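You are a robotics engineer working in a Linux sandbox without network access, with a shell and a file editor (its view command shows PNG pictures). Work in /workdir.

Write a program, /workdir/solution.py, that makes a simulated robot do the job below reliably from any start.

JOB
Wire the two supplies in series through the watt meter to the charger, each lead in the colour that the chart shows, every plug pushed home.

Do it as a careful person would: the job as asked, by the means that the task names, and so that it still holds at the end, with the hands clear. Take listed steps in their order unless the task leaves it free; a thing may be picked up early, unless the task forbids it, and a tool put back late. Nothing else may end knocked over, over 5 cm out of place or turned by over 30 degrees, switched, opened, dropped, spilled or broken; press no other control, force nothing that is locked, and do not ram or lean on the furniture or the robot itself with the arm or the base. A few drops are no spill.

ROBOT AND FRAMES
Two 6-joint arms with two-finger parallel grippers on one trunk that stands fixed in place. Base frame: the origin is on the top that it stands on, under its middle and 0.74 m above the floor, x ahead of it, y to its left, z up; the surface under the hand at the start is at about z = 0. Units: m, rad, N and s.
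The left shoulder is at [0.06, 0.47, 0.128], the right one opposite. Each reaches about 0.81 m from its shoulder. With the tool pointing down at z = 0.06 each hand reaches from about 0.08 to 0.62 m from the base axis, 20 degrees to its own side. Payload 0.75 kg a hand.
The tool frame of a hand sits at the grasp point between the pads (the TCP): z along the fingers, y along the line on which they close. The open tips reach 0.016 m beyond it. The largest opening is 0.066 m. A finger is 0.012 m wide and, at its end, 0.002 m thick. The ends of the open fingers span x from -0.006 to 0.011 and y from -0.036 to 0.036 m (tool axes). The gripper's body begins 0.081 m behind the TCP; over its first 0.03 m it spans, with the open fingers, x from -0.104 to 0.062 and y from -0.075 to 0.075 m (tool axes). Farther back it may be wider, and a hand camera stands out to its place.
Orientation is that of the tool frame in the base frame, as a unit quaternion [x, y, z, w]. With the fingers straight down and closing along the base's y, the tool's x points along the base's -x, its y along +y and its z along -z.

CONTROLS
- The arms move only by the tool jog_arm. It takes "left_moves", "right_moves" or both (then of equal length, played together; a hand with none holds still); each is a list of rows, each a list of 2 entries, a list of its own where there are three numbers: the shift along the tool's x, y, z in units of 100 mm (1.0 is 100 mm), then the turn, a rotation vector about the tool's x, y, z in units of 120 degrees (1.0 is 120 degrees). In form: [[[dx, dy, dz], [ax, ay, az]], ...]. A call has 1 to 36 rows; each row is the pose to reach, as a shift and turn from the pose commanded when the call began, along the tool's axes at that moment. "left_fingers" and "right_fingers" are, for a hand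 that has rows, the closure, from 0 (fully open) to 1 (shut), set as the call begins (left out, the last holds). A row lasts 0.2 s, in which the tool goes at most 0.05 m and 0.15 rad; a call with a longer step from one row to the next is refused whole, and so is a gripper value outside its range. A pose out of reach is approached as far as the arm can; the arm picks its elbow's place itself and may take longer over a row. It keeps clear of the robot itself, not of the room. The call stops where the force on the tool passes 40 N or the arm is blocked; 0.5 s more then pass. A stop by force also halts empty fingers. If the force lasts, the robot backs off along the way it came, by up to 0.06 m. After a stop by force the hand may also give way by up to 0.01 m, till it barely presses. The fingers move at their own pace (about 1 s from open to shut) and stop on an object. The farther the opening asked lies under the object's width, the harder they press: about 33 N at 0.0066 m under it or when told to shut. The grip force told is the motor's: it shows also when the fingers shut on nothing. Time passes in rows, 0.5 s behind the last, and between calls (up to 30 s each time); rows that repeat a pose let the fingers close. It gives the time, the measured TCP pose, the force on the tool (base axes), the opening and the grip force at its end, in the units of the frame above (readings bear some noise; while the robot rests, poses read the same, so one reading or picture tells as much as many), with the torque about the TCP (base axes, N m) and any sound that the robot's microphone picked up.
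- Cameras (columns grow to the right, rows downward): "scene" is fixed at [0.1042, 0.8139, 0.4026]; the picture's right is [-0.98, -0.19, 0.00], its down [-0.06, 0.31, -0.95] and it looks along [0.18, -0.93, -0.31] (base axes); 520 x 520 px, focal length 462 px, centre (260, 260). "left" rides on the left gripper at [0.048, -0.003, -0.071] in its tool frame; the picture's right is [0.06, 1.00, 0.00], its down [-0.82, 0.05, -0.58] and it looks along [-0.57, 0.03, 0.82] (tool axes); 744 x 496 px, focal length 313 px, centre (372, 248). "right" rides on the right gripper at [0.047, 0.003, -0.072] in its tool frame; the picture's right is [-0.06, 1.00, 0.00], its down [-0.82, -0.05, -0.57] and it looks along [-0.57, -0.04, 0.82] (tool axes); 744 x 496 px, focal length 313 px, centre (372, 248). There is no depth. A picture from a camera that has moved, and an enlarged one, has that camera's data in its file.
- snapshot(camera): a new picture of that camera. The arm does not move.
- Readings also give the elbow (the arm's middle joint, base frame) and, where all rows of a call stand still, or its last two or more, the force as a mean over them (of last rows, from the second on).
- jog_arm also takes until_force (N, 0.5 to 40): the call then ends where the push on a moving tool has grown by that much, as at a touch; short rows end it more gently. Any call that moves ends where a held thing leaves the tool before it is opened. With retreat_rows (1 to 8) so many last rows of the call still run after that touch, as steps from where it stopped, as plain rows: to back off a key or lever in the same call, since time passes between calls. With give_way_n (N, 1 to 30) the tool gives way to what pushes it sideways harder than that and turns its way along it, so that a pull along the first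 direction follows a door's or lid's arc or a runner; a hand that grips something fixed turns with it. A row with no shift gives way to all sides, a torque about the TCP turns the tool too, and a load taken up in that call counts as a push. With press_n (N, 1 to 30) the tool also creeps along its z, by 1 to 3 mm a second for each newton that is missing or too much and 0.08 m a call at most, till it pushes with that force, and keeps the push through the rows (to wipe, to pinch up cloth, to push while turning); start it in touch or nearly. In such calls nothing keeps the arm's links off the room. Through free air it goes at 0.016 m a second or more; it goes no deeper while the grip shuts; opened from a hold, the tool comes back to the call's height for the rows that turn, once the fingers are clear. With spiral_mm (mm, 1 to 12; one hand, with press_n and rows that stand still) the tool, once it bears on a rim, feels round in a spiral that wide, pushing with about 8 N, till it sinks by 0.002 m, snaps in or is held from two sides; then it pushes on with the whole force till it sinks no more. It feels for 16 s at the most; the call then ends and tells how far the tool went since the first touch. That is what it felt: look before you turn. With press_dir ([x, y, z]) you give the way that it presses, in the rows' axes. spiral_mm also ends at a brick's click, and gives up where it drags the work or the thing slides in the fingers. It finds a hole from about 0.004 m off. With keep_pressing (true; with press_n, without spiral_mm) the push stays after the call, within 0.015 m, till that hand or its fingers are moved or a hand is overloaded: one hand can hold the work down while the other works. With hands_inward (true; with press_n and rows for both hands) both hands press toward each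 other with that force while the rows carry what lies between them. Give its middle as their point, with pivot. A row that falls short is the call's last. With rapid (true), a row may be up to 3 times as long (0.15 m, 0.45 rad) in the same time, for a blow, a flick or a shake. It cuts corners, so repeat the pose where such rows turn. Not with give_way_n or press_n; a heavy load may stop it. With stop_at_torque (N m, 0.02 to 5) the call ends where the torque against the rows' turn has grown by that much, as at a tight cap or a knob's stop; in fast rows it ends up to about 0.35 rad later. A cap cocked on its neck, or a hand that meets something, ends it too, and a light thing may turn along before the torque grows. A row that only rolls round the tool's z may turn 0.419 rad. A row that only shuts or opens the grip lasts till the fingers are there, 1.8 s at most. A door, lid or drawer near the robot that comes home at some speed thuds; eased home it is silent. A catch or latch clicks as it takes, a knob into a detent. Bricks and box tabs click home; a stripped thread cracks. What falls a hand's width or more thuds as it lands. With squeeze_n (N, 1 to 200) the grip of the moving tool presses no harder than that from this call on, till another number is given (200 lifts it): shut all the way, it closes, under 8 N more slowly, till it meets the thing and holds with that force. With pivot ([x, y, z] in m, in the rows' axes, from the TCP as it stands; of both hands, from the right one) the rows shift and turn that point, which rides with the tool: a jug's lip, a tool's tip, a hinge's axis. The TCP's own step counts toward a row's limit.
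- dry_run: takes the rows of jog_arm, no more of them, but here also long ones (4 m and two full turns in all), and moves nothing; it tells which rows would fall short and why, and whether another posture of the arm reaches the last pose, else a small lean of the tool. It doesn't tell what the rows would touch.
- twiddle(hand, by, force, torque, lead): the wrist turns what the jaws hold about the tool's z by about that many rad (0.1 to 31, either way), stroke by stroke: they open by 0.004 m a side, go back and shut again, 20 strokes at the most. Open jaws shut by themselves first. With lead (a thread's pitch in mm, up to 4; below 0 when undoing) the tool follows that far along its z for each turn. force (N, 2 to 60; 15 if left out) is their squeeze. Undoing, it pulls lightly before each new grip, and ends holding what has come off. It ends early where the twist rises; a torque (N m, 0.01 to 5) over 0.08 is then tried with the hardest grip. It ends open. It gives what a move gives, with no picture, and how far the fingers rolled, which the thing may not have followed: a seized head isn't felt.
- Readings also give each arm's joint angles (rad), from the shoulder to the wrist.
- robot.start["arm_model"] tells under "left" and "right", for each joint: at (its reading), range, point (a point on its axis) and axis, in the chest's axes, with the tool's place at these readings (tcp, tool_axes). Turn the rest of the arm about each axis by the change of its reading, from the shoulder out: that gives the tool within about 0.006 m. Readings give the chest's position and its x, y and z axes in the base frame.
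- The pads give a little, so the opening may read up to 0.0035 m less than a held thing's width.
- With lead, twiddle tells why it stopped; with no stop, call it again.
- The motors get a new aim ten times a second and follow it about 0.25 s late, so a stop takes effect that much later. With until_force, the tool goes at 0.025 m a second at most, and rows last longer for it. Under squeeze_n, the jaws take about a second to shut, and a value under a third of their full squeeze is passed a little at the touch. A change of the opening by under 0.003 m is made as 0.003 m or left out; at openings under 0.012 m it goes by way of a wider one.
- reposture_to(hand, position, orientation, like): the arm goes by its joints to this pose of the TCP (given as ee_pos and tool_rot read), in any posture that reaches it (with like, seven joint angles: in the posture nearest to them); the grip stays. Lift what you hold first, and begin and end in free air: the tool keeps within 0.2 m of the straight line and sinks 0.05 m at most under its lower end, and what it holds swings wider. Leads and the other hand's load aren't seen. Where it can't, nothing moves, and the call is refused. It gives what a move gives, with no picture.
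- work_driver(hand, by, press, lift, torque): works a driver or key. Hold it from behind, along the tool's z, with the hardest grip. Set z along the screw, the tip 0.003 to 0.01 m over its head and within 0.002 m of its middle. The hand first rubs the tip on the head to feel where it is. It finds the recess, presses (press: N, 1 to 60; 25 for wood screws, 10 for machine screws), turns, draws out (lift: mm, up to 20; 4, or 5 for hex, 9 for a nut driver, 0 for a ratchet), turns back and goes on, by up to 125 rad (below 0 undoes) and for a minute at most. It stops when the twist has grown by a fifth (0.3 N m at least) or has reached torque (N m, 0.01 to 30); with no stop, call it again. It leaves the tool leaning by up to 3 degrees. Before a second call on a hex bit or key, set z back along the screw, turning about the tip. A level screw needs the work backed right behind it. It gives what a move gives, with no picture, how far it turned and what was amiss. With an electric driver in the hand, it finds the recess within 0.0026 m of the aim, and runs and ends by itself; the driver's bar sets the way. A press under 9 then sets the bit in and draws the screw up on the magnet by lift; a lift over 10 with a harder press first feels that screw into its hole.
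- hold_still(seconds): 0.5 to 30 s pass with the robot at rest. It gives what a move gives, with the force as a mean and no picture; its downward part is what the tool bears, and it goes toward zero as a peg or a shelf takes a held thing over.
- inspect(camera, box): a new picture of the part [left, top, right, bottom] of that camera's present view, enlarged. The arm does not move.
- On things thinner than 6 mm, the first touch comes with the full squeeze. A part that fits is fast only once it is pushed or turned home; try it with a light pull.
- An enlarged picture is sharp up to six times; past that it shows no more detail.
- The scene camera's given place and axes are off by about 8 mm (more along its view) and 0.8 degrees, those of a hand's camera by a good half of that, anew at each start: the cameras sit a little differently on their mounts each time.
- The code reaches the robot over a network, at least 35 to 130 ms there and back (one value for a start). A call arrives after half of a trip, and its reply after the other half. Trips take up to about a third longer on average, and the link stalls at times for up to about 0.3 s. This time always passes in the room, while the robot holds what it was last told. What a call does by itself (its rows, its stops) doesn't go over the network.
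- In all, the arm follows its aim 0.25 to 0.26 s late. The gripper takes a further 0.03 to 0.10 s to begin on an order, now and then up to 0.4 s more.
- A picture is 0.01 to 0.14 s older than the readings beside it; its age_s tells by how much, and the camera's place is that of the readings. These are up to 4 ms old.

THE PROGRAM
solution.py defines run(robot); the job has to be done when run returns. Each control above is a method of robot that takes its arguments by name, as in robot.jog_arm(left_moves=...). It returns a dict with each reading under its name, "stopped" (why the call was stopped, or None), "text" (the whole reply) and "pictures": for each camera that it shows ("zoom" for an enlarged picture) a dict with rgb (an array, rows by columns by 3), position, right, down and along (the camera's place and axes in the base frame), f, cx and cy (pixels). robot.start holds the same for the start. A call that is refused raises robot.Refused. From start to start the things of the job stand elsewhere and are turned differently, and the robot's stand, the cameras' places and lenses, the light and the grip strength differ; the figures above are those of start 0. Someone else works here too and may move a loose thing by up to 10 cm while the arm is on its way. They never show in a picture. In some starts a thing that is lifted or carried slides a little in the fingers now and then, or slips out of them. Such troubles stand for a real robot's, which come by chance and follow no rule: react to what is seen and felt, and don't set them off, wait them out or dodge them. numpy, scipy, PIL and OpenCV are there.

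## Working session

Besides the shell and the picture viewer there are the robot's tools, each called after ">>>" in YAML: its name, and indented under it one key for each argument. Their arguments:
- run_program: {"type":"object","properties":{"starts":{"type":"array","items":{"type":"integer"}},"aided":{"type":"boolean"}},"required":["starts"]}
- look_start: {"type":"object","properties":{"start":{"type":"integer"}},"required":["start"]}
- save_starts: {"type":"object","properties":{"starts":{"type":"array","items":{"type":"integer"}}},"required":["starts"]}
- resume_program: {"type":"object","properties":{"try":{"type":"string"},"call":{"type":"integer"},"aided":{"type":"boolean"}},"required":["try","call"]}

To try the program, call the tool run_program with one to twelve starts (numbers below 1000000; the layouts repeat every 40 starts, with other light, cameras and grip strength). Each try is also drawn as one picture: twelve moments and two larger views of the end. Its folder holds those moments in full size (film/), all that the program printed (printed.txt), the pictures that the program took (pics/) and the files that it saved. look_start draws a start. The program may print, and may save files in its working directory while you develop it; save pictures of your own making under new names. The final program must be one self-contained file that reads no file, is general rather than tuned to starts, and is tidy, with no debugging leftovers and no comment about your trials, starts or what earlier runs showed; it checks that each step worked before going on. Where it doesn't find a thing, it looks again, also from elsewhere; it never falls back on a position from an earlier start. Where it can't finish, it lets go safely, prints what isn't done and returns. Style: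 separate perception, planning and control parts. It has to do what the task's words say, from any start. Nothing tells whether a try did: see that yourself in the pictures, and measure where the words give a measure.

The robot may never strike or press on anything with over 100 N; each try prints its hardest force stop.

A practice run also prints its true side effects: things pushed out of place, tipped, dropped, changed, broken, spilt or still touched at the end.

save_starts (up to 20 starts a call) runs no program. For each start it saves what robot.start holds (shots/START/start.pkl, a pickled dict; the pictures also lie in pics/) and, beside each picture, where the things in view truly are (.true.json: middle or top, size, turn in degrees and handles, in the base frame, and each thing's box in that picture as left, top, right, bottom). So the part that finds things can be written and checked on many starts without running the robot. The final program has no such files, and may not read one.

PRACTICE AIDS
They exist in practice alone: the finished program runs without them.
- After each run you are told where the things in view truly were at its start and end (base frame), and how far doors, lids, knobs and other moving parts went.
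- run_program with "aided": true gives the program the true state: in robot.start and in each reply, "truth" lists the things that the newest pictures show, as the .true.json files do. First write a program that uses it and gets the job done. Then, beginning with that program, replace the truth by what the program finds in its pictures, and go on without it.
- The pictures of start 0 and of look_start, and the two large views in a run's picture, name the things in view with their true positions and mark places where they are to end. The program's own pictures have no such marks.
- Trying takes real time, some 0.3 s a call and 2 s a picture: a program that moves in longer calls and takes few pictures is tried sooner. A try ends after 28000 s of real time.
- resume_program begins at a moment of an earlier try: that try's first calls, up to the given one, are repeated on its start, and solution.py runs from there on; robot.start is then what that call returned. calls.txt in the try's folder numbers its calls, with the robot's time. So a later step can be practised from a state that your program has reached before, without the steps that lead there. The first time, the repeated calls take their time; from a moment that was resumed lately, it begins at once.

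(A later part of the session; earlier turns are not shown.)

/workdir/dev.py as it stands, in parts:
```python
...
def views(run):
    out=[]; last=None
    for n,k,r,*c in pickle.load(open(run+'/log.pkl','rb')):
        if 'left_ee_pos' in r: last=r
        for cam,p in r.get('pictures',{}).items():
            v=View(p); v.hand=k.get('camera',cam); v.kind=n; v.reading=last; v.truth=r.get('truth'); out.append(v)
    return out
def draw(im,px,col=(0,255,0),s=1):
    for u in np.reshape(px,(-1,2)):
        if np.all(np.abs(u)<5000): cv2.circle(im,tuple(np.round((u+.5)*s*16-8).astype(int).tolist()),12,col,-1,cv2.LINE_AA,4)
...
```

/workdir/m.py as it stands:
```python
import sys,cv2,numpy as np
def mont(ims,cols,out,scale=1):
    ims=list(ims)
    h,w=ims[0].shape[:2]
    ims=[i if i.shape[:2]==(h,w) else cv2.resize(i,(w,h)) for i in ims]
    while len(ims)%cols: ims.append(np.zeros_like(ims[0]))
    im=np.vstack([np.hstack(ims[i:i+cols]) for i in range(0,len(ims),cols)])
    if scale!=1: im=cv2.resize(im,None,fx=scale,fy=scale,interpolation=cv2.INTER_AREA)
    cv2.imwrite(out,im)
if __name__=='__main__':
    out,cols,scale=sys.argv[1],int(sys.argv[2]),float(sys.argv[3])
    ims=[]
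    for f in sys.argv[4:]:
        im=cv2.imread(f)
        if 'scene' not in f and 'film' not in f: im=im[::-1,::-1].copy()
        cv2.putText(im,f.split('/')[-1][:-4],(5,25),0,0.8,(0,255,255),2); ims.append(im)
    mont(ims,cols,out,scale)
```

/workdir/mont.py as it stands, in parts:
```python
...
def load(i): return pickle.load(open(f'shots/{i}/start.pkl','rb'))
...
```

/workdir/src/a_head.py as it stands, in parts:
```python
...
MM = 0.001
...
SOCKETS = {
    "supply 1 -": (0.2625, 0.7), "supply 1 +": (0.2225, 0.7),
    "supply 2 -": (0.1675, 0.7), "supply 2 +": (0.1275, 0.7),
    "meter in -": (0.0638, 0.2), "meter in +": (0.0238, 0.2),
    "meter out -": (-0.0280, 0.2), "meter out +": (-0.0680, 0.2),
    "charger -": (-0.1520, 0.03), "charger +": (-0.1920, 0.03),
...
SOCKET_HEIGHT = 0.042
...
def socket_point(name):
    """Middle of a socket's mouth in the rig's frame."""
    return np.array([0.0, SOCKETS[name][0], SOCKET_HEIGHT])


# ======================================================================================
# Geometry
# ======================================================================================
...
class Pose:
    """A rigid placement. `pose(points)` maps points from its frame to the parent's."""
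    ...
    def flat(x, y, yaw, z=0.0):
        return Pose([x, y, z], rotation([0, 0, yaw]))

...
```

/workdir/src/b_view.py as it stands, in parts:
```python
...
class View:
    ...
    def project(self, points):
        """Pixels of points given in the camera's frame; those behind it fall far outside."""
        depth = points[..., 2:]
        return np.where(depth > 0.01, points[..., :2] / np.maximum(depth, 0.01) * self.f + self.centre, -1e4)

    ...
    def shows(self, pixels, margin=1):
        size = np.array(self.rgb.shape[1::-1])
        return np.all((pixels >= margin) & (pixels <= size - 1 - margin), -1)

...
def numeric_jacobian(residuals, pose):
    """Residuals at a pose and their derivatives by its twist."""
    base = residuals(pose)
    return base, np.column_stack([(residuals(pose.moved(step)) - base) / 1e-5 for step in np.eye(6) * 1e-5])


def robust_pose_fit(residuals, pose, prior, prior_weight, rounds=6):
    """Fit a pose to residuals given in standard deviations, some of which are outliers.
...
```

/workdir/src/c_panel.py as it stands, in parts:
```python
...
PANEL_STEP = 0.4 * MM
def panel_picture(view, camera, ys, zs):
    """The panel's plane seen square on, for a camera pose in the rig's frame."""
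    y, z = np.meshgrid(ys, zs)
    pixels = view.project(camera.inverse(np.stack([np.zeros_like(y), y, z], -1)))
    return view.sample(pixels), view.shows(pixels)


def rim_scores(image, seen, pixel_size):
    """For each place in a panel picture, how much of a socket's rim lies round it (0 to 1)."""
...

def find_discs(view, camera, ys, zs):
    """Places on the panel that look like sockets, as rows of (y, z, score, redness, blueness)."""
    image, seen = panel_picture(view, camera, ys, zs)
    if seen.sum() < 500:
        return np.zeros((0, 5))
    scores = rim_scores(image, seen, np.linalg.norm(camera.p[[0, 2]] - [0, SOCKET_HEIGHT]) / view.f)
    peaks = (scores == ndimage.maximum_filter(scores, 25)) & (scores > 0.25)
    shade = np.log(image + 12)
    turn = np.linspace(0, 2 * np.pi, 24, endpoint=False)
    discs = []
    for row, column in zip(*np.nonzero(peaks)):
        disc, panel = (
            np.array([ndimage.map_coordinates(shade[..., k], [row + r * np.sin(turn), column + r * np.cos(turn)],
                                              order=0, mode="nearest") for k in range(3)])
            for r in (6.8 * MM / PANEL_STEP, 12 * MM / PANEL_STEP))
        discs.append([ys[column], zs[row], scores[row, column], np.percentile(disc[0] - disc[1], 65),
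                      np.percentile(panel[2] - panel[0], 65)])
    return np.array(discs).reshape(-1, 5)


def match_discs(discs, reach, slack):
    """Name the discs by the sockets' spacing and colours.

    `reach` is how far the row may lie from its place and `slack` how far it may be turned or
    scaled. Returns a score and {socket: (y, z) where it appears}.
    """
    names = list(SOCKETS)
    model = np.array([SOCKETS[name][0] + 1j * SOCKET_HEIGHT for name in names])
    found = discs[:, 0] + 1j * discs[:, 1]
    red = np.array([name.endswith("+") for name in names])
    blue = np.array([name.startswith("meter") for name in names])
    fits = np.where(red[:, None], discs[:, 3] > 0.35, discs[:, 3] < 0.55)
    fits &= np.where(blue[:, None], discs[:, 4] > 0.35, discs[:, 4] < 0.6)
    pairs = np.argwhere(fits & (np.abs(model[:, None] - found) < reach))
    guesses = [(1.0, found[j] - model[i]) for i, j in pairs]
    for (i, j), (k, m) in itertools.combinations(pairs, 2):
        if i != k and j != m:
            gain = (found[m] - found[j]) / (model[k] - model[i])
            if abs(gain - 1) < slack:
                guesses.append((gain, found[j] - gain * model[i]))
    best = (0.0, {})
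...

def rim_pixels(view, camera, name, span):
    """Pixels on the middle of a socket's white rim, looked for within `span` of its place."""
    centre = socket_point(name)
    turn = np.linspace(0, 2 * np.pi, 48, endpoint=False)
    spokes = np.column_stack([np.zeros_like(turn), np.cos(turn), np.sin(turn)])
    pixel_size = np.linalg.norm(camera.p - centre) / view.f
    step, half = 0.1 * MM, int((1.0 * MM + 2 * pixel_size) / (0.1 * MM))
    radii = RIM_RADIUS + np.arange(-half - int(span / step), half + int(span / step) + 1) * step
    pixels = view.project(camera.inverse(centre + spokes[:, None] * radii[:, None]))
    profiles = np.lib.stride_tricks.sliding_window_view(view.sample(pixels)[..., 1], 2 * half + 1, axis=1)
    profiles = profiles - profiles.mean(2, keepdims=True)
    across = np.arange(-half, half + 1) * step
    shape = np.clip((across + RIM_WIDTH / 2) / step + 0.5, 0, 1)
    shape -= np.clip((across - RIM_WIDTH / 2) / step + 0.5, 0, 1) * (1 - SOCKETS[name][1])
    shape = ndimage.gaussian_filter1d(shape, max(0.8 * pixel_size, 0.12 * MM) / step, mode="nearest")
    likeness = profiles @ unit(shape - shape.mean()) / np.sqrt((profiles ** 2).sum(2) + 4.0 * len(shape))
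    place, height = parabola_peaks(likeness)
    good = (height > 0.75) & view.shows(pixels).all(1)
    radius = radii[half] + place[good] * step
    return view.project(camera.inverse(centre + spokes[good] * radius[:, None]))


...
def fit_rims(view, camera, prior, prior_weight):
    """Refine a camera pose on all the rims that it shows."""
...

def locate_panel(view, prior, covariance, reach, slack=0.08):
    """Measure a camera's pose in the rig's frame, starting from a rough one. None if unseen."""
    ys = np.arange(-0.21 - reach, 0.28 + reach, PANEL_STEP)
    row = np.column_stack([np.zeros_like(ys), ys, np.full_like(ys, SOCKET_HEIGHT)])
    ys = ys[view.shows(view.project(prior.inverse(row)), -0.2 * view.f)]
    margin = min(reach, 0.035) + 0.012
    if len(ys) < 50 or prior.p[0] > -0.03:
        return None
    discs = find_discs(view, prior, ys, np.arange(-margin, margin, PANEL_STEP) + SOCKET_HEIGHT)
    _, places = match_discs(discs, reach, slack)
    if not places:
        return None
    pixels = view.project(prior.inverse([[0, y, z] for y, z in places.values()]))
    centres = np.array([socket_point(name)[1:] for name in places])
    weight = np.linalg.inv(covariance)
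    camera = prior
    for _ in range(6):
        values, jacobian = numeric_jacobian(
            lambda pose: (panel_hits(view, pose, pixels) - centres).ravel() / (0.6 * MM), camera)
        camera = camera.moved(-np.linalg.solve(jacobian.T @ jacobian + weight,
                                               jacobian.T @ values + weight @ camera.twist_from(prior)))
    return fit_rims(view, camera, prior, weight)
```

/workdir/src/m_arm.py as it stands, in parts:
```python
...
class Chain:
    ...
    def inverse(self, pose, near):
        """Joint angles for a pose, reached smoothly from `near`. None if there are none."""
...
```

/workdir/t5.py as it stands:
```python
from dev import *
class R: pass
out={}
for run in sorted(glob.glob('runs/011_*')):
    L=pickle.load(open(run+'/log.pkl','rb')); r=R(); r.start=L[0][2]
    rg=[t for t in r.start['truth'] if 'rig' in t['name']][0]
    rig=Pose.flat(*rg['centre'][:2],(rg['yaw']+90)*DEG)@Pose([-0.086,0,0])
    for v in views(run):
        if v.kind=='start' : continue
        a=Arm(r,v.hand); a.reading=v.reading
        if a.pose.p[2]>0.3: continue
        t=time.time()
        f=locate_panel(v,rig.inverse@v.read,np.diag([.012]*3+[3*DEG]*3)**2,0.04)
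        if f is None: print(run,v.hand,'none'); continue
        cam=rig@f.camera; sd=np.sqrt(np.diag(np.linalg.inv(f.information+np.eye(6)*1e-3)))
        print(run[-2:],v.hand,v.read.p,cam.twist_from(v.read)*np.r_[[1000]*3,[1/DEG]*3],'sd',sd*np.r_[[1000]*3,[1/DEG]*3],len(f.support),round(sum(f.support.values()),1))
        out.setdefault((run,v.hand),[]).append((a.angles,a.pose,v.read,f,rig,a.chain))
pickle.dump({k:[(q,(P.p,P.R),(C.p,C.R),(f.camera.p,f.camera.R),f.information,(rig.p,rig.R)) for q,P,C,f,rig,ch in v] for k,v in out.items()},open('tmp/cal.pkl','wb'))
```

View /workdir/tmp/a.png

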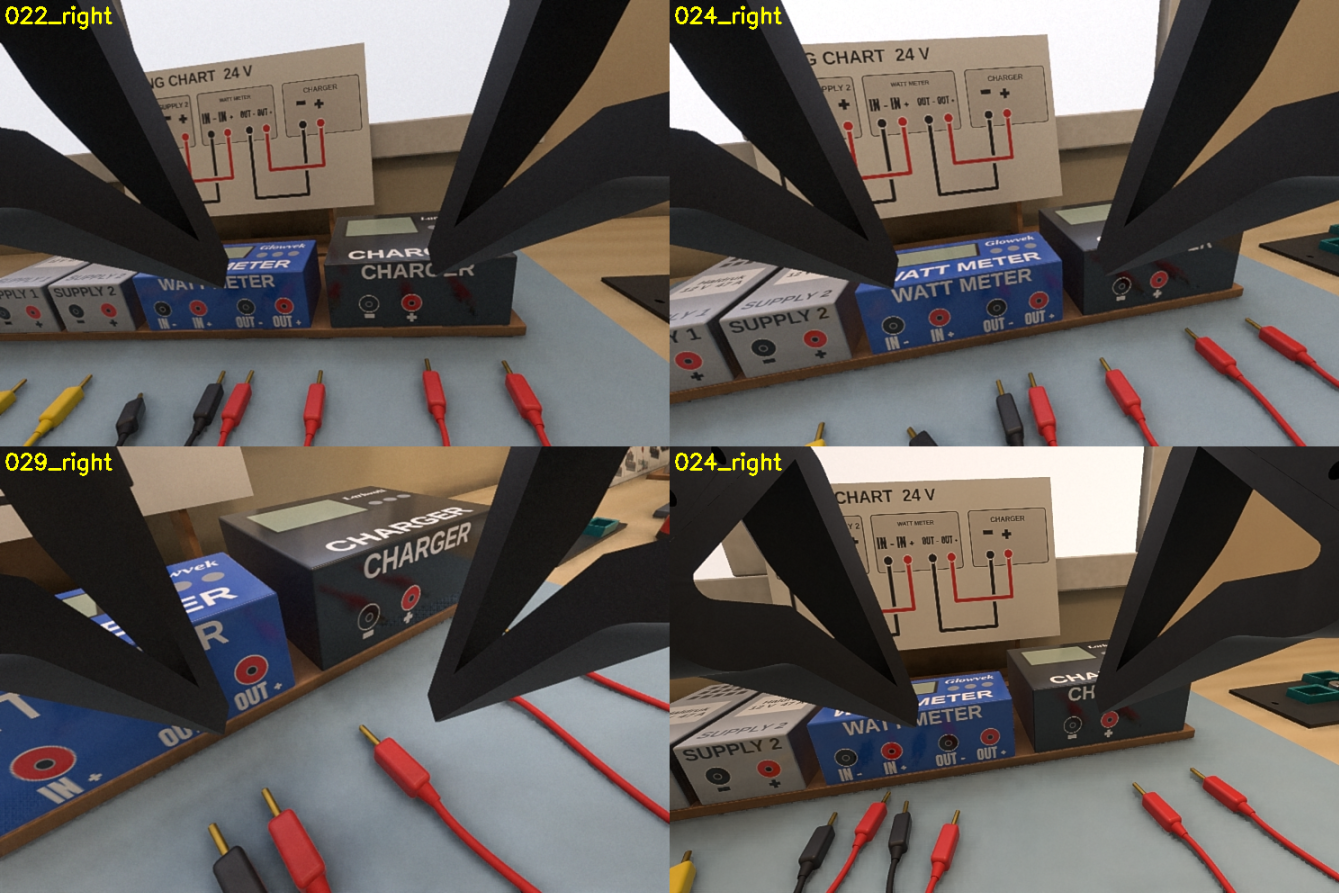

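```bash
cd /workdir && cat > t6.py <<'EOF'
from dev import *
for run,idx in(('runs/011_start50',[0,1,3]),('runs/011_start61',[1])):
    L=pickle.load(open(run+'/log.pkl','rb')); st=L[0][2]
    rg=[t for t in st['truth'] if 'rig' in t['name']][0]
    rig=Pose.flat(*rg['centre'][:2],(rg['yaw']+90)*DEG)@Pose([-0.086,0,0])
    vs=[v for v in views(run) if v.kind!='start' and v.hand=='right']
    for i in idx:
        v=vs[i]; prior=rig.inverse@v.read; reach=0.04
        ys = np.arange(-0.21 - reach, 0.28 + reach, PANEL_STEP)
        zs=np.arange(-0.047,0.047, PANEL_STEP) + SOCKET_HEIGHT
        d=find_discs(v,prior,ys,zs); print(v.f,v.centre); print((d*[1000,1000,1,1,1]).round(2).T); print(match_discs(d,reach,0.08))
EOF
python3 t6.py
```

```text
312.6 [371.5 247.5]
[[ 292.    210.8     0.8   -22.    -14.8    -9.6    24.4   289.6   242.    -44.8    15.2   -34.    -76.    -26.4   102.    212.    -93.2    84.   -101.2   288.8   -44.   -126.8  -109.2   -66.4
    57.2  -135.2   181.2  -144.4   135.6    40.4  -154.4   244.   -165.6  -174.   -180.     14.8  -189.2   100.4    -9.2  -198.   -209.2   181.6  -214.4   -44.4   213.2  -242.8   137.2   -84.4
   -76.    -93.2  -125.2   102.   -148.4    67.2   -45.6  -168.8  -104.4   214.8  -186.4    24.4  -196.4   267.2  -204.4   -30.    102.4   240.    254.4  -102.4   -71.6   216.    195.6   170.4
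   182.8   158.8   176.4   -54.4   134.    164.8   146.4  -156.     34.4   126.8   -19.6   103.6  -195.2   -60.     73.6  -123.2   -23.2  -192.8   -31.2  -236.8  -102.4  -156.8    -4.4   -22.8
   -31.2  -191.2   -69.6   -43.6  -185.2  -102.4     7.2  -233.6   -43.2  -102.   -155.6  -233.2  -184.    120.8  -211.2  -173.2  -196.8 ]
 [  -3.8    -3.4    -0.2     0.2     0.2     0.2     2.2     2.6     3.4     4.2     4.6     7.      7.4     7.8     8.2     8.2     9.      9.     10.2    10.2    10.6    11.     11.     11.
    12.2    12.6    12.6    13.     13.     14.2    14.6    15.     15.4    15.8    16.2    17.     17.8    17.8    18.6    19.4    20.6    20.6    21.     22.2    22.2    23.     24.6    25.4
    25.8    26.2    28.6    30.2    30.6    30.6    31.     33.4    33.4    34.2    34.6    34.6    36.6    37.8    38.2    39.4    39.4    39.4    39.8    40.6    43.4    44.2    45.4    45.8
    45.8    47.     47.4    48.2    48.6    48.6    49.4    51.     51.     51.4    53.8    53.8    54.2    56.6    61.4    62.2    65.     65.4    65.4    67.     67.     69.     70.2    70.6
    71.     71.8    72.2    72.6    73.4    73.4    74.2    76.6    79.8    81.8    83.8    85.4    85.4    87.     87.8    88.2    88.6 ]
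 [   0.26    0.37    0.36    0.32    0.38    0.39    0.28    0.25    0.26    0.29    0.31    0.3     0.32    0.35    0.38    0.39    0.33    0.26    0.33    0.52    0.3     0.29    0.35    0.31
     0.36    0.27    0.28    0.29    0.28    0.34    0.29    0.77    0.27    0.26    0.26    0.28    0.26    0.42    0.3     0.32    0.31    0.83    0.32    0.26    0.41    0.28    0.78    0.33
     0.26    0.26    0.33    0.29    0.26    0.8     0.28    0.27    0.28    0.38    0.31    0.76    0.32    0.5     0.29    0.8     0.35    0.44    0.47    0.28    0.83    0.42    0.51    0.49
     0.54    0.51    0.5     0.28    0.35    0.41    0.48    0.85    0.27    0.35    0.33    0.43    0.83    0.32    0.29    0.42    0.35    0.34    0.35    0.45    0.39    0.27    0.4     0.35
     0.34    0.36    0.39    0.37    0.32    0.37    0.25    0.34    0.31    0.4     0.27    0.29    0.31    0.27    0.27    0.26    0.26]
 [   0.05    0.15    0.31    0.28    0.29    0.31    0.3     0.04    0.17    0.31    0.29    0.28    0.32    0.29    0.31    0.05    0.31   -0.02    0.31   -0.02    0.27    0.31    0.34    0.29
    -0.19    0.32    0.03    0.31    0.15   -0.19    0.31    0.93    0.31    0.31    0.32   -0.29    0.33    0.24   -0.25    0.32    0.32   -0.03    0.33   -0.28    0.04    0.3     0.98   -0.24
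     0.03    0.07    0.09    0.19    0.01   -0.     -0.31   -0.03    0.31    0.04    0.03    0.96    0.02    0.05   -0.03   -0.04    0.14    0.05    0.05    0.28    1.1     0.03    0.05    0.05
     0.05    0.05    0.05   -0.33    0.04    0.05    0.04   -0.     -0.14    0.05   -0.36    0.02    1.2    -0.43   -0.2     0.44   -0.05    0.55   -0.21    0.53    0.16   -0.04    0.06   -0.02
    -0.1     0.22   -0.36   -0.11    0.19    0.16    0.08    0.39   -0.04    0.09    0.06    0.11    0.1     0.02    0.03    0.09    0.05]
 [  -0.06   -0.08    0.01    0.02    0.03    0.02   -0.06   -0.02   -0.08    0.03    0.01    0.04    0.02    0.02   -0.09   -0.08    0.03   -0.01    0.02   -0.06    0.18    0.03    0.01    0.
     0.25    0.02   -0.08    0.02   -0.08    0.75    0.01   -0.13    0.01    0.01    0.02    0.52    0.01    0.03    0.79    0.02    0.01   -0.09    0.01    0.69   -0.08    0.01   -0.12    0.62
     0.16    0.67    0.02    0.18    0.02    0.71    0.75    0.06   -0.03   -0.04    0.02    0.73    0.06   -0.06    0.01    0.74    0.2    -0.08   -0.07    0.46    0.82   -0.02   -0.06   -0.06
    -0.05   -0.06   -0.05    0.82   -0.07   -0.04   -0.06    0.08    0.57   -0.05    0.86    0.26    0.08    0.74    0.59   -0.02    0.85    0.07    0.8     0.09    0.42    0.08    0.07    0.56
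     0.71    0.09    0.74    0.72    0.05    0.34   -0.09    0.06    0.44    0.44    0.1    -0.03   -0.11   -0.01    0.04   -0.08   -0.07]]
(np.float64(2.1101058766154326), {'supply 1 -': (np.float64(0.2544000000000144), np.float64(0.03979999999999973)), 'charger -': (np.float64(-0.1559999999999973), np.float64(0.050999999999999664)), 'charger +': (np.float64(-0.19519999999999843), np.float64(0.054199999999999644))})
312.6 [371.5 247.5]
[[  70.8    81.2   111.6    64.     52.8    46.     35.6   201.2    26.8    17.2     7.6     0.4   -11.6   -36.8   -53.6   -30.    -73.2   -24.    -83.6    95.2   -97.2    79.2   -64.    -42.8
  -106.8  -122.4  -128.4   170.8  -142.4    38.4   -82.4    52.   -162.8  -150.8  -156.8   232.    198.8    12.   -170.4  -187.2  -205.2   172.    -43.6  -222.8  -233.6  -243.6   129.2   -82.8
   200.     97.2  -128.4  -118.8    62.4  -140.4  -106.4    96.   -177.6    21.2  -202.4  -189.2  -221.2   -30.8  -107.6   228.   -238.4   213.2  -175.2   220.    -70.4  -167.2   202.4  -107.6
   185.2    97.2   160.8   172.8   149.6   138.   -151.6  -105.6   122.8    18.    -19.2  -189.2   -38.4  -100.8   -82.4    97.6  -152.8  -206.4    65.2  -200.4    21.2    14.8    34.   -164.
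     3.2    47.2  -195.2     9.2    -2.   -186.8   -99.6   -43.2    40.4   168.8   -20.4  -194.4   -62.4   -32.4   -70.4   142.4   -56.8   -50.4   -43.2    91.6  -100.4    26.4     4.8    17.2
    61.6 ]
 [  -0.2     0.2     1.4     1.8     2.2     3.4     4.2     5.4     5.8     6.6     7.4     7.8     9.4    11.8    13.4    14.6    15.4    15.4    16.6    17.4    18.2    18.2    18.6    18.6
    19.     19.8    20.2    21.     21.8    21.8    22.2    22.2    23.     23.     23.4    23.4    23.8    24.2    24.6    26.2    27.8    29.     29.4    29.8    31.     31.8    33.     33.4
    35.     35.8    37.8    37.8    39.     39.8    40.2    42.2    42.6    43.     44.6    44.6    47.8    47.8    48.2    48.2    49.     50.6    51.     51.     51.4    52.2    53.4    53.8
    53.8    54.2    54.2    54.2    55.     57.4    58.6    59.     59.4    60.2    60.6    62.2    63.8    65.     65.4    65.8    66.2    66.6    67.4    67.8    68.6    69.4    70.2    70.6
    71.     71.4    71.8    72.2    73.4    74.2    75.4    77.     77.     77.4    78.2    78.6    79.     79.     80.6    81.     82.2    82.2    82.2    84.6    87.     87.     87.4    87.4
    87.4 ]
 [   0.36    0.37    0.28    0.35    0.32    0.31    0.29    0.37    0.31    0.31    0.33    0.27    0.28    0.3     0.34    0.32    0.32    0.34    0.28    0.35    0.32    0.34    0.31    0.29
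     0.34    0.28    0.29    0.3     0.29    0.32    0.27    0.34    0.27    0.31    0.26    0.85    0.28    0.33    0.3     0.29    0.29    0.87    0.35    0.26    0.3     0.29    0.84    0.32
     0.29    0.31    0.25    0.28    0.86    0.27    0.28    0.32    0.28    0.81    0.29    0.3     0.26    0.85    0.27    0.43    0.3     0.26    0.26    0.33    0.83    0.35    0.38    0.34
     0.46    0.27    0.49    0.54    0.45    0.48    0.82    0.35    0.33    0.29    0.32    0.67    0.35    0.35    0.26    0.42    0.37    0.4     0.27    0.34    0.43    0.3     0.36    0.26
     0.34    0.37    0.34    0.32    0.32    0.34    0.3     0.31    0.32    0.33    0.35    0.34    0.27    0.26    0.31    0.27    0.25    0.3     0.31    0.26    0.25    0.26    0.31    0.3
     0.37]
 [   0.31    0.34    0.3     0.32    0.3     0.31    0.31    0.24    0.3     0.3     0.31    0.29    0.29    0.3     0.3     0.29    0.32    0.27    0.31    0.33    0.3    -0.22    0.28    0.28
     0.31    0.3     0.32    0.03    0.32   -0.32    0.29   -0.34    0.31    0.32    0.31    1.05    0.12   -0.3     0.32    0.32    0.31   -0.05   -0.18    0.31    0.32    0.33    1.08   -0.19
     0.07    0.29   -0.02    0.06   -0.02   -0.03    0.3     0.28   -0.03    0.98   -0.01    0.02   -0.03    0.06    0.27    0.04   -0.03    0.06   -0.03    0.06    0.94    0.07    0.04    0.19
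     0.05    0.24    0.04    0.03    0.04    0.04    0.18    0.18    0.07   -0.39   -0.34    0.96   -0.15    0.2    -0.04    0.19    0.47    0.29   -0.28    0.55   -0.32   -0.37   -0.16    0.17
    -0.19   -0.13    0.65   -0.19   -0.09    0.56    0.15    0.     -0.12    0.04   -0.12    0.38   -0.14   -0.08   -0.25    0.06   -0.14    0.     -0.08    0.09    0.13   -0.24   -0.23   -0.23
     0.06]
 [   0.02    0.02   -0.13    0.03    0.03    0.02    0.02   -0.1     0.03    0.04    0.03    0.03    0.02    0.04    0.04    0.02    0.02    0.03    0.03   -0.08    0.03    0.02    0.02    0.11
     0.02    0.02    0.03   -0.08    0.03    0.78    0.07    0.69    0.02    0.01    0.02   -0.1    -0.08    0.2     0.01    0.01    0.01   -0.08    0.73   -0.      0.01    0.01   -0.09    0.22
    -0.08   -0.09    0.07    0.05    0.8     0.06   -0.11   -0.05   -0.      0.8     0.      0.07    0.06    0.82   -0.02   -0.08    0.08   -0.03    0.05   -0.01    0.79    0.07   -0.03   -0.01
    -0.05   -0.04   -0.03   -0.03   -0.07   -0.08    0.05    0.03   -0.06    0.8     0.78    0.06    0.77    0.07    0.71   -0.06    0.05    0.07    0.69   -0.02    0.83    0.88    0.78    0.04
     0.78    0.67   -0.04    0.81    0.76    0.05    0.1     0.64    0.63   -0.01    0.66    0.07    0.74    0.67    0.68   -0.03    0.72    0.69    0.7     0.01    0.1     0.65    0.69    0.74
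     0.42]]
(np.float64(1.6595208678365978), {'supply 2 -': (np.float64(0.16080000000001177), np.float64(0.054199999999999644)), 'charger -': (np.float64(-0.15159999999999718), np.float64(0.05859999999999962)), 'charger +': (np.float64(-0.18919999999999826), np.float64(0.062199999999999596))})
312.6 [371.5 247.5]
[[-244.4    -9.6    -0.8   -29.6   -37.2   -51.6   -58.    -70.    -82.    -92.   -246.4  -104.4    47.6  -113.6  -121.2   -79.6    21.2  -135.2  -149.2  -159.2    -4.   -172.4  -190.4  -200.
   -45.2  -218.4   -79.2   -70.8  -104.8  -115.6    29.6  -103.6  -161.2  -173.2  -185.2  -214.4  -194.4  -160.4  -103.2  -221.6   -66.8  -105.6  -147.6  -248.   -183.6   -40.4   -97.2  -136.4
   -96.8  -176.    -67.2   -77.6   -96.   -173.6  -217.6  -212.   -199.2  -191.2   -29.6  -186.  ]
 [  -4.2     0.2     0.2     3.      3.8     5.8     6.2     7.8     8.6     9.4    10.6    11.4    11.8    12.6    13.8    14.6    14.6    15.     16.2    17.8    18.6    19.     21.4    22.6
    23.8    24.2    25.8    26.2    29.     30.2    34.6    35.4    36.2    36.6    38.6    40.6    41.     41.4    41.4    42.6    44.2    47.4    52.2    55.8    55.8    59.     63.     65.8
    69.4    71.     73.     75.8    80.2    85.     85.8    86.2    87.     87.4    87.4    87.8 ]
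 [   0.26    0.38    0.34    0.31    0.28    0.32    0.31    0.32    0.3     0.31    0.26    0.31    0.3     0.34    0.3     0.26    0.3     0.25    0.26    0.28    0.29    0.3     0.29    0.3
     0.29    0.25    0.36    0.32    0.3     0.27    0.85    0.29    0.28    0.27    0.27    0.27    0.38    0.29    0.27    0.27    0.85    0.31    0.82    0.26    0.58    0.32    0.26    0.35
     0.3     0.33    0.26    0.27    0.25    0.3     0.27    0.26    0.33    0.27    0.25    0.28]
 [   0.06    0.3     0.29    0.29    0.26    0.31    0.31    0.32    0.32    0.32    0.06    0.31   -0.36    0.31    0.3     0.31   -0.34    0.32    0.31    0.33   -0.36    0.31    0.31    0.31
     0.02    0.28   -0.32   -0.03    0.32    0.08    1.07    0.3    -0.04   -0.02   -0.01   -0.06   -0.04   -0.02    0.27   -0.06    1.1     0.2     0.18    0.05    0.93    0.07    0.17    0.23
     0.16    0.16   -0.3    -0.26    0.1     0.04    0.17    0.13    0.09    0.07    0.07    0.05]
 [   0.01    0.02    0.01    0.04    0.02    0.03    0.02    0.02    0.02    0.02   -0.01    0.02    0.87    0.01    0.01    0.01    0.56    0.02   -0.      0.01    0.84    0.      0.01    0.01
    -0.03    0.01    0.54    0.52   -0.28    0.04    0.86   -0.18    0.04    0.03    0.08    0.1     0.03    0.06   -0.1     0.1     0.88    0.04    0.05    0.02    0.06   -0.06    0.12    0.1
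     0.16    0.06    0.78    0.73    0.17    0.03   -0.16   -0.09    0.03    0.04   -0.09    0.06]]
(np.float64(0.8521383966636651), {'meter out +': (np.float64(-0.06679999999999475), np.float64(0.044199999999999705))})
312.6 [371.5 247.5]
[[  28.8   175.2   154.    145.2   136.8   130.    120.     62.4   111.2    55.6    88.4   102.8    94.8   166.4     0.4    -8.8   -19.2    47.2   -58.8   -48.4    12.8    59.2    26.4   -78.
   -90.4   -84.    -36.   -112.4  -101.2  -123.2    -3.6  -134.    -25.2  -145.2  -155.6   -68.8  -168.    -49.2  -191.2  -180.8  -200.4  -214.4   -86.4  -238.8  -246.     74.     61.2   162.4
    12.     35.2     0.4   -18.    -33.2    75.2   -51.6   -43.6   -88.4   -70.   -124.     36.8  -188.8   142.   -200.4  -180.8    75.2   104.8   164.     45.6     8.8   -39.2    29.6   -76.4
    76.4  -153.6  -190.4    76.4   -37.2   149.6  -206.4    99.6   134.8   142.    112.     77.2  -154.8  -155.6   104.4    20.    -50.8   -40.4   -31.2   -18.   -108.8     9.2    32.  ]
 [   0.6    20.6    21.8    22.2    22.6    23.     23.4    23.8    23.8    24.2    24.2    24.2    24.6    25.     27.     27.4    27.8    28.6    29.8    29.8    29.8    29.8    30.6    31.
    31.4    31.4    32.2    32.6    32.6    33.     33.4    33.8    33.8    34.2    34.6    34.6    35.     35.     36.2    36.2    36.6    37.4    37.8    38.6    39.     40.6    41.4    41.4
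    43.8    43.8    44.6    45.8    46.2    46.2    46.6    46.6    48.2    48.2    51.     51.     53.4    53.8    55.     55.     55.     55.8    57.4    58.6    60.6    62.6    63.8    64.6
    67.8    68.2    70.2    73.     74.6    74.6    75.4    75.4    75.8    76.6    77.8    79.     79.4    85.     85.     85.8    86.2    87.     87.     87.4    87.8    88.2    88.6 ]
 [   0.45    0.3     0.33    0.34    0.34    0.32    0.34    0.27    0.36    0.25    0.33    0.32    0.32    0.26    0.29    0.28    0.27    0.32    0.29    0.32    0.29    0.28    0.28    0.3
     0.29    0.28    0.3     0.31    0.33    0.32    0.27    0.27    0.26    0.3     0.28    0.31    0.3     0.3     0.27    0.28    0.27    0.28    0.28    0.26    0.26    0.35    0.3     0.33
     0.34    0.32    0.33    0.27    0.29    0.34    0.34    0.27    0.34    0.31    0.26    0.28    0.27    0.89    0.3     0.26    0.36    0.86    0.28    0.79    0.65    0.74    0.3     0.67
     0.34    0.65    0.48    0.35    0.3     0.41    0.44    0.39    0.42    0.41    0.41    0.39    0.35    0.41    0.3     0.29    0.27    0.25    0.37    0.25    0.3     0.29    0.33]
 [   1.25    0.34    0.35    0.34    0.34    0.33    0.33    0.35    0.33    0.35    0.34    0.34    0.33    0.34    0.32    0.32    0.33    0.32    0.3     0.31    0.31    0.33    0.29    0.31
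     0.29    0.3     0.31    0.31    0.29    0.31    0.29    0.31    0.32    0.31    0.32    0.29    0.31    0.29    0.33    0.32    0.33    0.33    0.28    0.31    0.33    0.35   -0.12    0.17
     0.02   -0.28   -0.21   -0.3     0.02    0.35   -0.21    0.01   -0.24    0.02    0.01   -0.27    0.05    0.03   -0.     -0.02    0.31    1.09    0.08    0.05    1.26    0.25   -0.42    0.85
     0.24    0.06    0.87    0.21    0.13    0.07    0.35    0.11    0.08    0.07    0.11    0.16    0.42    0.41    0.1    -0.15   -0.15    0.04   -0.01    0.06    0.27    0.03    0.02]
 [  -0.05   -0.09   -0.08   -0.09   -0.09   -0.09   -0.09   -0.03   -0.08   -0.04   -0.05   -0.08   -0.07   -0.17   -0.03   -0.03   -0.03   -0.04   -0.05   -0.04   -0.04   -0.04    0.08   -0.04
    -0.03   -0.03   -0.05   -0.04   -0.04   -0.04    0.12   -0.04   -0.05   -0.04   -0.06   -0.06   -0.05   -0.04   -0.05   -0.05   -0.06   -0.06    0.03   -0.06   -0.06   -0.16   -0.12   -0.17
     0.62    0.59    0.16    0.7     0.52   -0.16    0.34    0.28    0.05    0.57   -0.01    0.66   -0.02   -0.17   -0.05   -0.04   -0.14   -0.17   -0.16    0.69    0.71    0.7     0.72    0.71
    -0.05   -0.      0.01   -0.03    0.65   -0.15   -0.01   -0.19   -0.14   -0.13   -0.15   -0.05   -0.03   -0.02   -0.12    0.68    0.52    0.54    0.44    0.49    0.      0.44    0.5 ]]
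(np.float64(1.6497036773337042), {'supply 2 -': (np.float64(0.14200000000001123), np.float64(0.05379999999999965)), 'supply 2 +': (np.float64(0.10480000000001016), np.float64(0.055799999999999635)), 'meter in -': (np.float64(0.036800000000008215), np.float64(0.050999999999999664)), 'charger -': (np.float64(-0.18079999999999802), np.float64(0.05499999999999964))})
```

```bash
cd /workdir && python3 - <<'EOF'
import re
s=open('src/c_panel.py').read()
a=s.index('def find_discs'); b=s.index('def rim_pixels')
new='''def find_discs(view, camera, ys, zs):
    """The places on the panel most like sockets, as rows of (y, z, score, redness, blueness)."""
    image, seen = panel_picture(view, camera, ys, zs)
    scores = rim_scores(image, seen, np.linalg.norm(camera.p[[0, 2]] - [0, SOCKET_HEIGHT]) / view.f)
    peaks = np.argwhere((scores == ndimage.maximum_filter(scores, 25)) & (scores > 0.35))
    shade = np.log(image + 12)
    turn = np.linspace(0, 2 * np.pi, 24, endpoint=False)
    discs = []
    for row, column in sorted(peaks, key=lambda peak: -scores[tuple(peak)])[:20]:
        disc, panel = (
            np.array([ndimage.map_coordinates(shade[..., k], [row + r * np.sin(turn), column + r * np.cos(turn)],
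                                              order=0, mode="nearest") for k in range(3)])
            for r in (6.8 * MM / PANEL_STEP, 12 * MM / PANEL_STEP))
        discs.append([ys[column], zs[row], scores[row, column], np.percentile(disc[0] - disc[1], 65),
                      np.percentile(panel[2] - panel[0], 65)])
    return np.array(discs).reshape(-1, 5)


def panel_hits(view, camera, pixels):
    """Where the rays through these pixels meet the panel's plane, as (y, z)."""
    rays = view.rays(pixels) @ camera.R.T
    return camera.p[1:] - rays[..., 1:] * camera.p[0] / np.maximum(rays[..., :1], 1e-3)


def hit_slopes(view, camera, pixels):
    """How those places change with the camera's twist."""
    return numeric_jacobian(lambda pose: panel_hits(view, pose, pixels).ravel(), camera)[1].reshape(-1, 2, 6)


def match_discs(discs, slopes, covariance):
    """Name the discs by their colours and by how little the camera's pose has to change for it.

    Returns the likeliest list of (socket, disc) index pairs.
    """
    misses = SOCKET_POINTS[:, None, 1:] - discs[:, :2]
    red = np.array([name.endswith("+") for name in SOCKETS])[:, None]
    blue = np.array([name.startswith("meter") for name in SOCKETS])[:, None]
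    fits = np.where(red, discs[:, 3] > 0.35, discs[:, 3] < 0.55) & np.where(blue, discs[:, 4] > 0.3, discs[:, 4] < 0.6)
    worth = np.where(fits, 25 * (discs[:, 2] - 0.3), -np.inf)

    def gains(twist, spread):
        noise = np.linalg.inv(slopes @ spread @ slopes.transpose(0, 2, 1) + np.eye(2) * (1.2 * MM) ** 2)
        left = misses - slopes @ twist
        return worth - 0.5 * np.einsum("sdi,dij,sdj->sd", left, noise, left), left, noise

    best = (0.0, [])
    for pair in np.argwhere(gains(np.zeros(6), covariance)[0] > 0):
        twist, spread, total, pairs = np.zeros(6), covariance, 0.0, []
        free = np.ones_like(fits)
        gain, left, noise = gains(twist, spread)
        while free[tuple(pair)] and gain[tuple(pair)] > 0:
            socket, disc = pair
            total += gain[socket, disc]
            pairs.append((socket, disc))
            free[socket], free[:, disc] = False, False
            share = spread @ slopes[disc].T @ noise[disc]
            twist, spread = twist + share @ left[socket, disc], spread - share @ slopes[disc] @ spread
            gain, left, noise = gains(twist, spread)
            pair = np.unravel_index(np.where(free, gain, -np.inf).argmax(), free.shape)
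        best = max(best, (total, pairs))
    return best[1]


'''
s=s[:a]+new+s[b:]
a=s.index('def locate_panel')
s=s[:a]+'''def locate_panel(view, prior, covariance):
    """Measure a camera's pose in the rig's frame, starting from a rough one. None if unseen."""
    ys = np.arange(-0.4, 0.5, PANEL_STEP)
    row = view.project(prior.inverse(np.column_stack([np.zeros_like(ys), ys, np.full_like(ys, SOCKET_HEIGHT)])))
    shown = view.shows(row, -0.1 * view.f)
    if shown.sum() < 50 or prior.p[0] > -0.03:
        return None
    slope = hit_slopes(view, prior, row[shown][[np.abs(ys[shown] - prior.p[1]).argmin()]])[0]
    wide, high = 3 * np.sqrt(np.diag(slope @ covariance @ slope.T)) + 0.015
    shown &= (ys < SOCKET_POINTS[0, 1] + wide) & (ys > SOCKET_POINTS[-1, 1] - wide)
    if shown.sum() < 50:
        return None
    discs = find_discs(view, prior, ys[shown], np.arange(-1, 1, PANEL_STEP / min(high, 0.06)) * min(high, 0.06) + SOCKET_HEIGHT)
    if not len(discs):
        return None
    pixels = view.project(prior.inverse(np.insert(discs[:, :2], 0, 0.0, axis=1)))
    pairs = match_discs(discs, hit_slopes(view, prior, pixels), covariance)
    if not pairs:
        return None
    sockets, matched = np.transpose(pairs)
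    weight = np.linalg.inv(covariance)
    camera, _, _ = robust_pose_fit(
        lambda pose: (panel_hits(view, pose, pixels[matched]) - SOCKET_POINTS[sockets, 1:]).ravel() / (0.7 * MM),
        prior, prior, weight, rounds=8)
    return fit_rims(view, camera, prior, weight)
'''
open('src/c_panel.py','w').write(s)
s=open('src/a_head.py').read()
s=s.replace('''    return np.array([0.0, SOCKETS[name][0], SOCKET_HEIGHT])
''','''    return np.array([0.0, SOCKETS[name][0], SOCKET_HEIGHT])


SOCKET_POINTS = np.array([socket_point(name) for name in SOCKETS])
''')
open('src/a_head.py','w').write(s)
EOF
sed -i 's/\*\*2,0.04)/**2)/; s/\[3\*DEG\]/[2.5*DEG]/; s/\[.012\]/[.008]/' t5.py; sed -i "s/,'sd',sd.*,len(f.support)/,round(time.time()-t,2),len(f.support)/" t5.py; python3 t5.py | cut -c1-110 | awk 'NR<=10 || (NR>20 && NR<=40)'
```

```text
50 left [0.14 0.18 0.2 ] [ 5.15  4.78  5.09  3.34 -1.22 -2.8 ] 0.2 10 8.8
50 left [0.15 0.03 0.2 ] [ 2.8   3.89  5.54  3.29 -0.32 -2.62] 0.17 10 9.0
50 left [ 0.25 -0.03  0.15] [-0.29  4.72  1.19  2.97 -0.84 -3.48] 0.14 6 4.1
50 left [0.25 0.06 0.14] [-0.9   2.03  1.    2.9  -0.27 -3.78] 0.11 5 4.2
50 left [0.25 0.22 0.15] [ 3.74  6.33  2.68  3.12 -1.13 -4.18] 0.16 6 4.1
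50 right [ 0.14 -0.18  0.2 ] [ 6.58  5.8   4.93  3.41  3.09 -2.77] 0.18 10 8.8
50 right [ 0.15 -0.03  0.2 ] [ 8.25  3.67  4.3   3.49  2.39 -2.68] 0.16 9 8.3
50 right [0.24 0.03 0.15] [ 6.05  4.59 -0.96  2.59  1.42 -3.78] 0.12 2 1.9
50 right [ 0.25 -0.06  0.14] [ 5.42  1.92 -0.73  2.69  0.92 -3.76] 0.09 4 3.8
50 right [ 0.24 -0.22  0.15] [ 4.99  6.48 -1.47  2.63  1.5  -3.89] 0.15 4 3.3
61 left [0.14 0.18 0.2 ] [  6.44 -14.07   6.03  -2.28   1.44  -0.74] 0.19 10 8.6
61 left [0.15 0.03 0.2 ] [  8.46 -11.33   6.59  -2.42   1.28  -0.59] 0.18 10 9.3
61 left [ 0.24 -0.03  0.14] [ 2.53 -9.02 -3.29 -2.18 -0.59 -0.09] 0.12 2 1.9
61 left [0.25 0.07 0.14] [ 5.26 -7.55 -4.1  -1.75 -0.88  0.17] 0.13 5 4.8
61 left [0.24 0.22 0.15] [  1.94 -13.49  -4.77  -1.24  -0.98   0.21] 0.15 6 4.6
61 right [ 0.14 -0.18  0.2 ] [-12.09   2.77   4.41   2.37   3.7   -0.57] 0.18 9 8.1
61 right [ 0.15 -0.03  0.19] [-9.07  4.69  3.91  2.55  3.64 -0.42] 0.14 8 7.3
61 right [0.24 0.03 0.15] [-6.84  3.58  3.87  3.06  2.17 -1.28] 0.15 5 3.1
61 right [ 0.25 -0.06  0.15] [-6.22  6.01  4.78  3.36  1.51 -1.79] 0.07 4 3.3
61 right [ 0.24 -0.22  0.15] [-7.74  2.64  5.81  2.89  1.7  -2.28] 0.12 3 2.2
63 left [0.14 0.18 0.2 ] [ 1.33 -0.8  -4.2  -2.32  1.83  4.26] 0.18 9 7.7
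63 left [0.15 0.03 0.2 ] [ 5.56 -0.51 -2.86 -2.29  1.56  4.01] 0.17 9 8.1
63 left [ 0.24 -0.04  0.15] [ 7.22 -1.31  0.75 -1.64  2.42  4.44] 0.13 5 3.3
63 left [0.24 0.06 0.15] [ 7.26  0.26 -0.88 -1.63  1.13  5.04] 0.11 6 5.5
63 left [0.23 0.22 0.15] [-1.89 -3.35 -3.03 -1.77  0.75  5.38] 0.18 4 3.0
63 right [ 0.14 -0.18  0.2 ] [5.66 1.83 2.11 0.4  1.19 0.63] 0.19 9 8.3
63 right [ 0.15 -0.03  0.2 ] [5.15 1.07 0.88 0.58 0.99 0.56] 0.16 9 8.2
63 right [0.23 0.04 0.15] [ 2.45  0.05 -3.17  0.32  0.39  0.15] 0.14 4 2.9
63 right [ 0.24 -0.06  0.15] [ 2.54  0.66 -2.97  0.49  0.22  0.26] 0.11 5 4.2
63 right [ 0.23 -0.22  0.15] [ 4.38  0.76 -1.21 -0.08  0.7   0.31] 0.17 4 3.6
```

```bash
cd /workdir && cat > t7.py <<'EOF'
from dev import *
ims=[]
for run in sorted(glob.glob('runs/011_*'))[:4]:
    vs=views(run)
    for h in('left','right'):
        w=[v for v in vs if v.hand==h]; w=w[:3]+w[-2:]
        m=np.max([v.rgb for v in w],0)
        tool=Pose(w[0].reading[h+'_ee_pos'],Rotation.from_quat(w[0].reading[h+'_tool_rot']).as_matrix()); mount=tool.inverse@w[0].read
        im=m[...,::-1].astype('u1').copy()
        pts=np.array([[0.006,s*0.033,z] for s in(-1,1) for z in (0.016,0.006,-0.004,-0.014)])
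        draw(im,w[0].project(mount.inverse(pts)),(0,0,255))
        ims.append(im[140:330,170:570][::-1,::-1])
cv2.imwrite('tmp/a.png',cv2.resize(np.vstack([np.hstack(ims[i:i+2]) for i in range(0,8,2)]),None,fx=1.4,fy=1.4))
EOF
python3 t7.py
```

```text
(no output)
```

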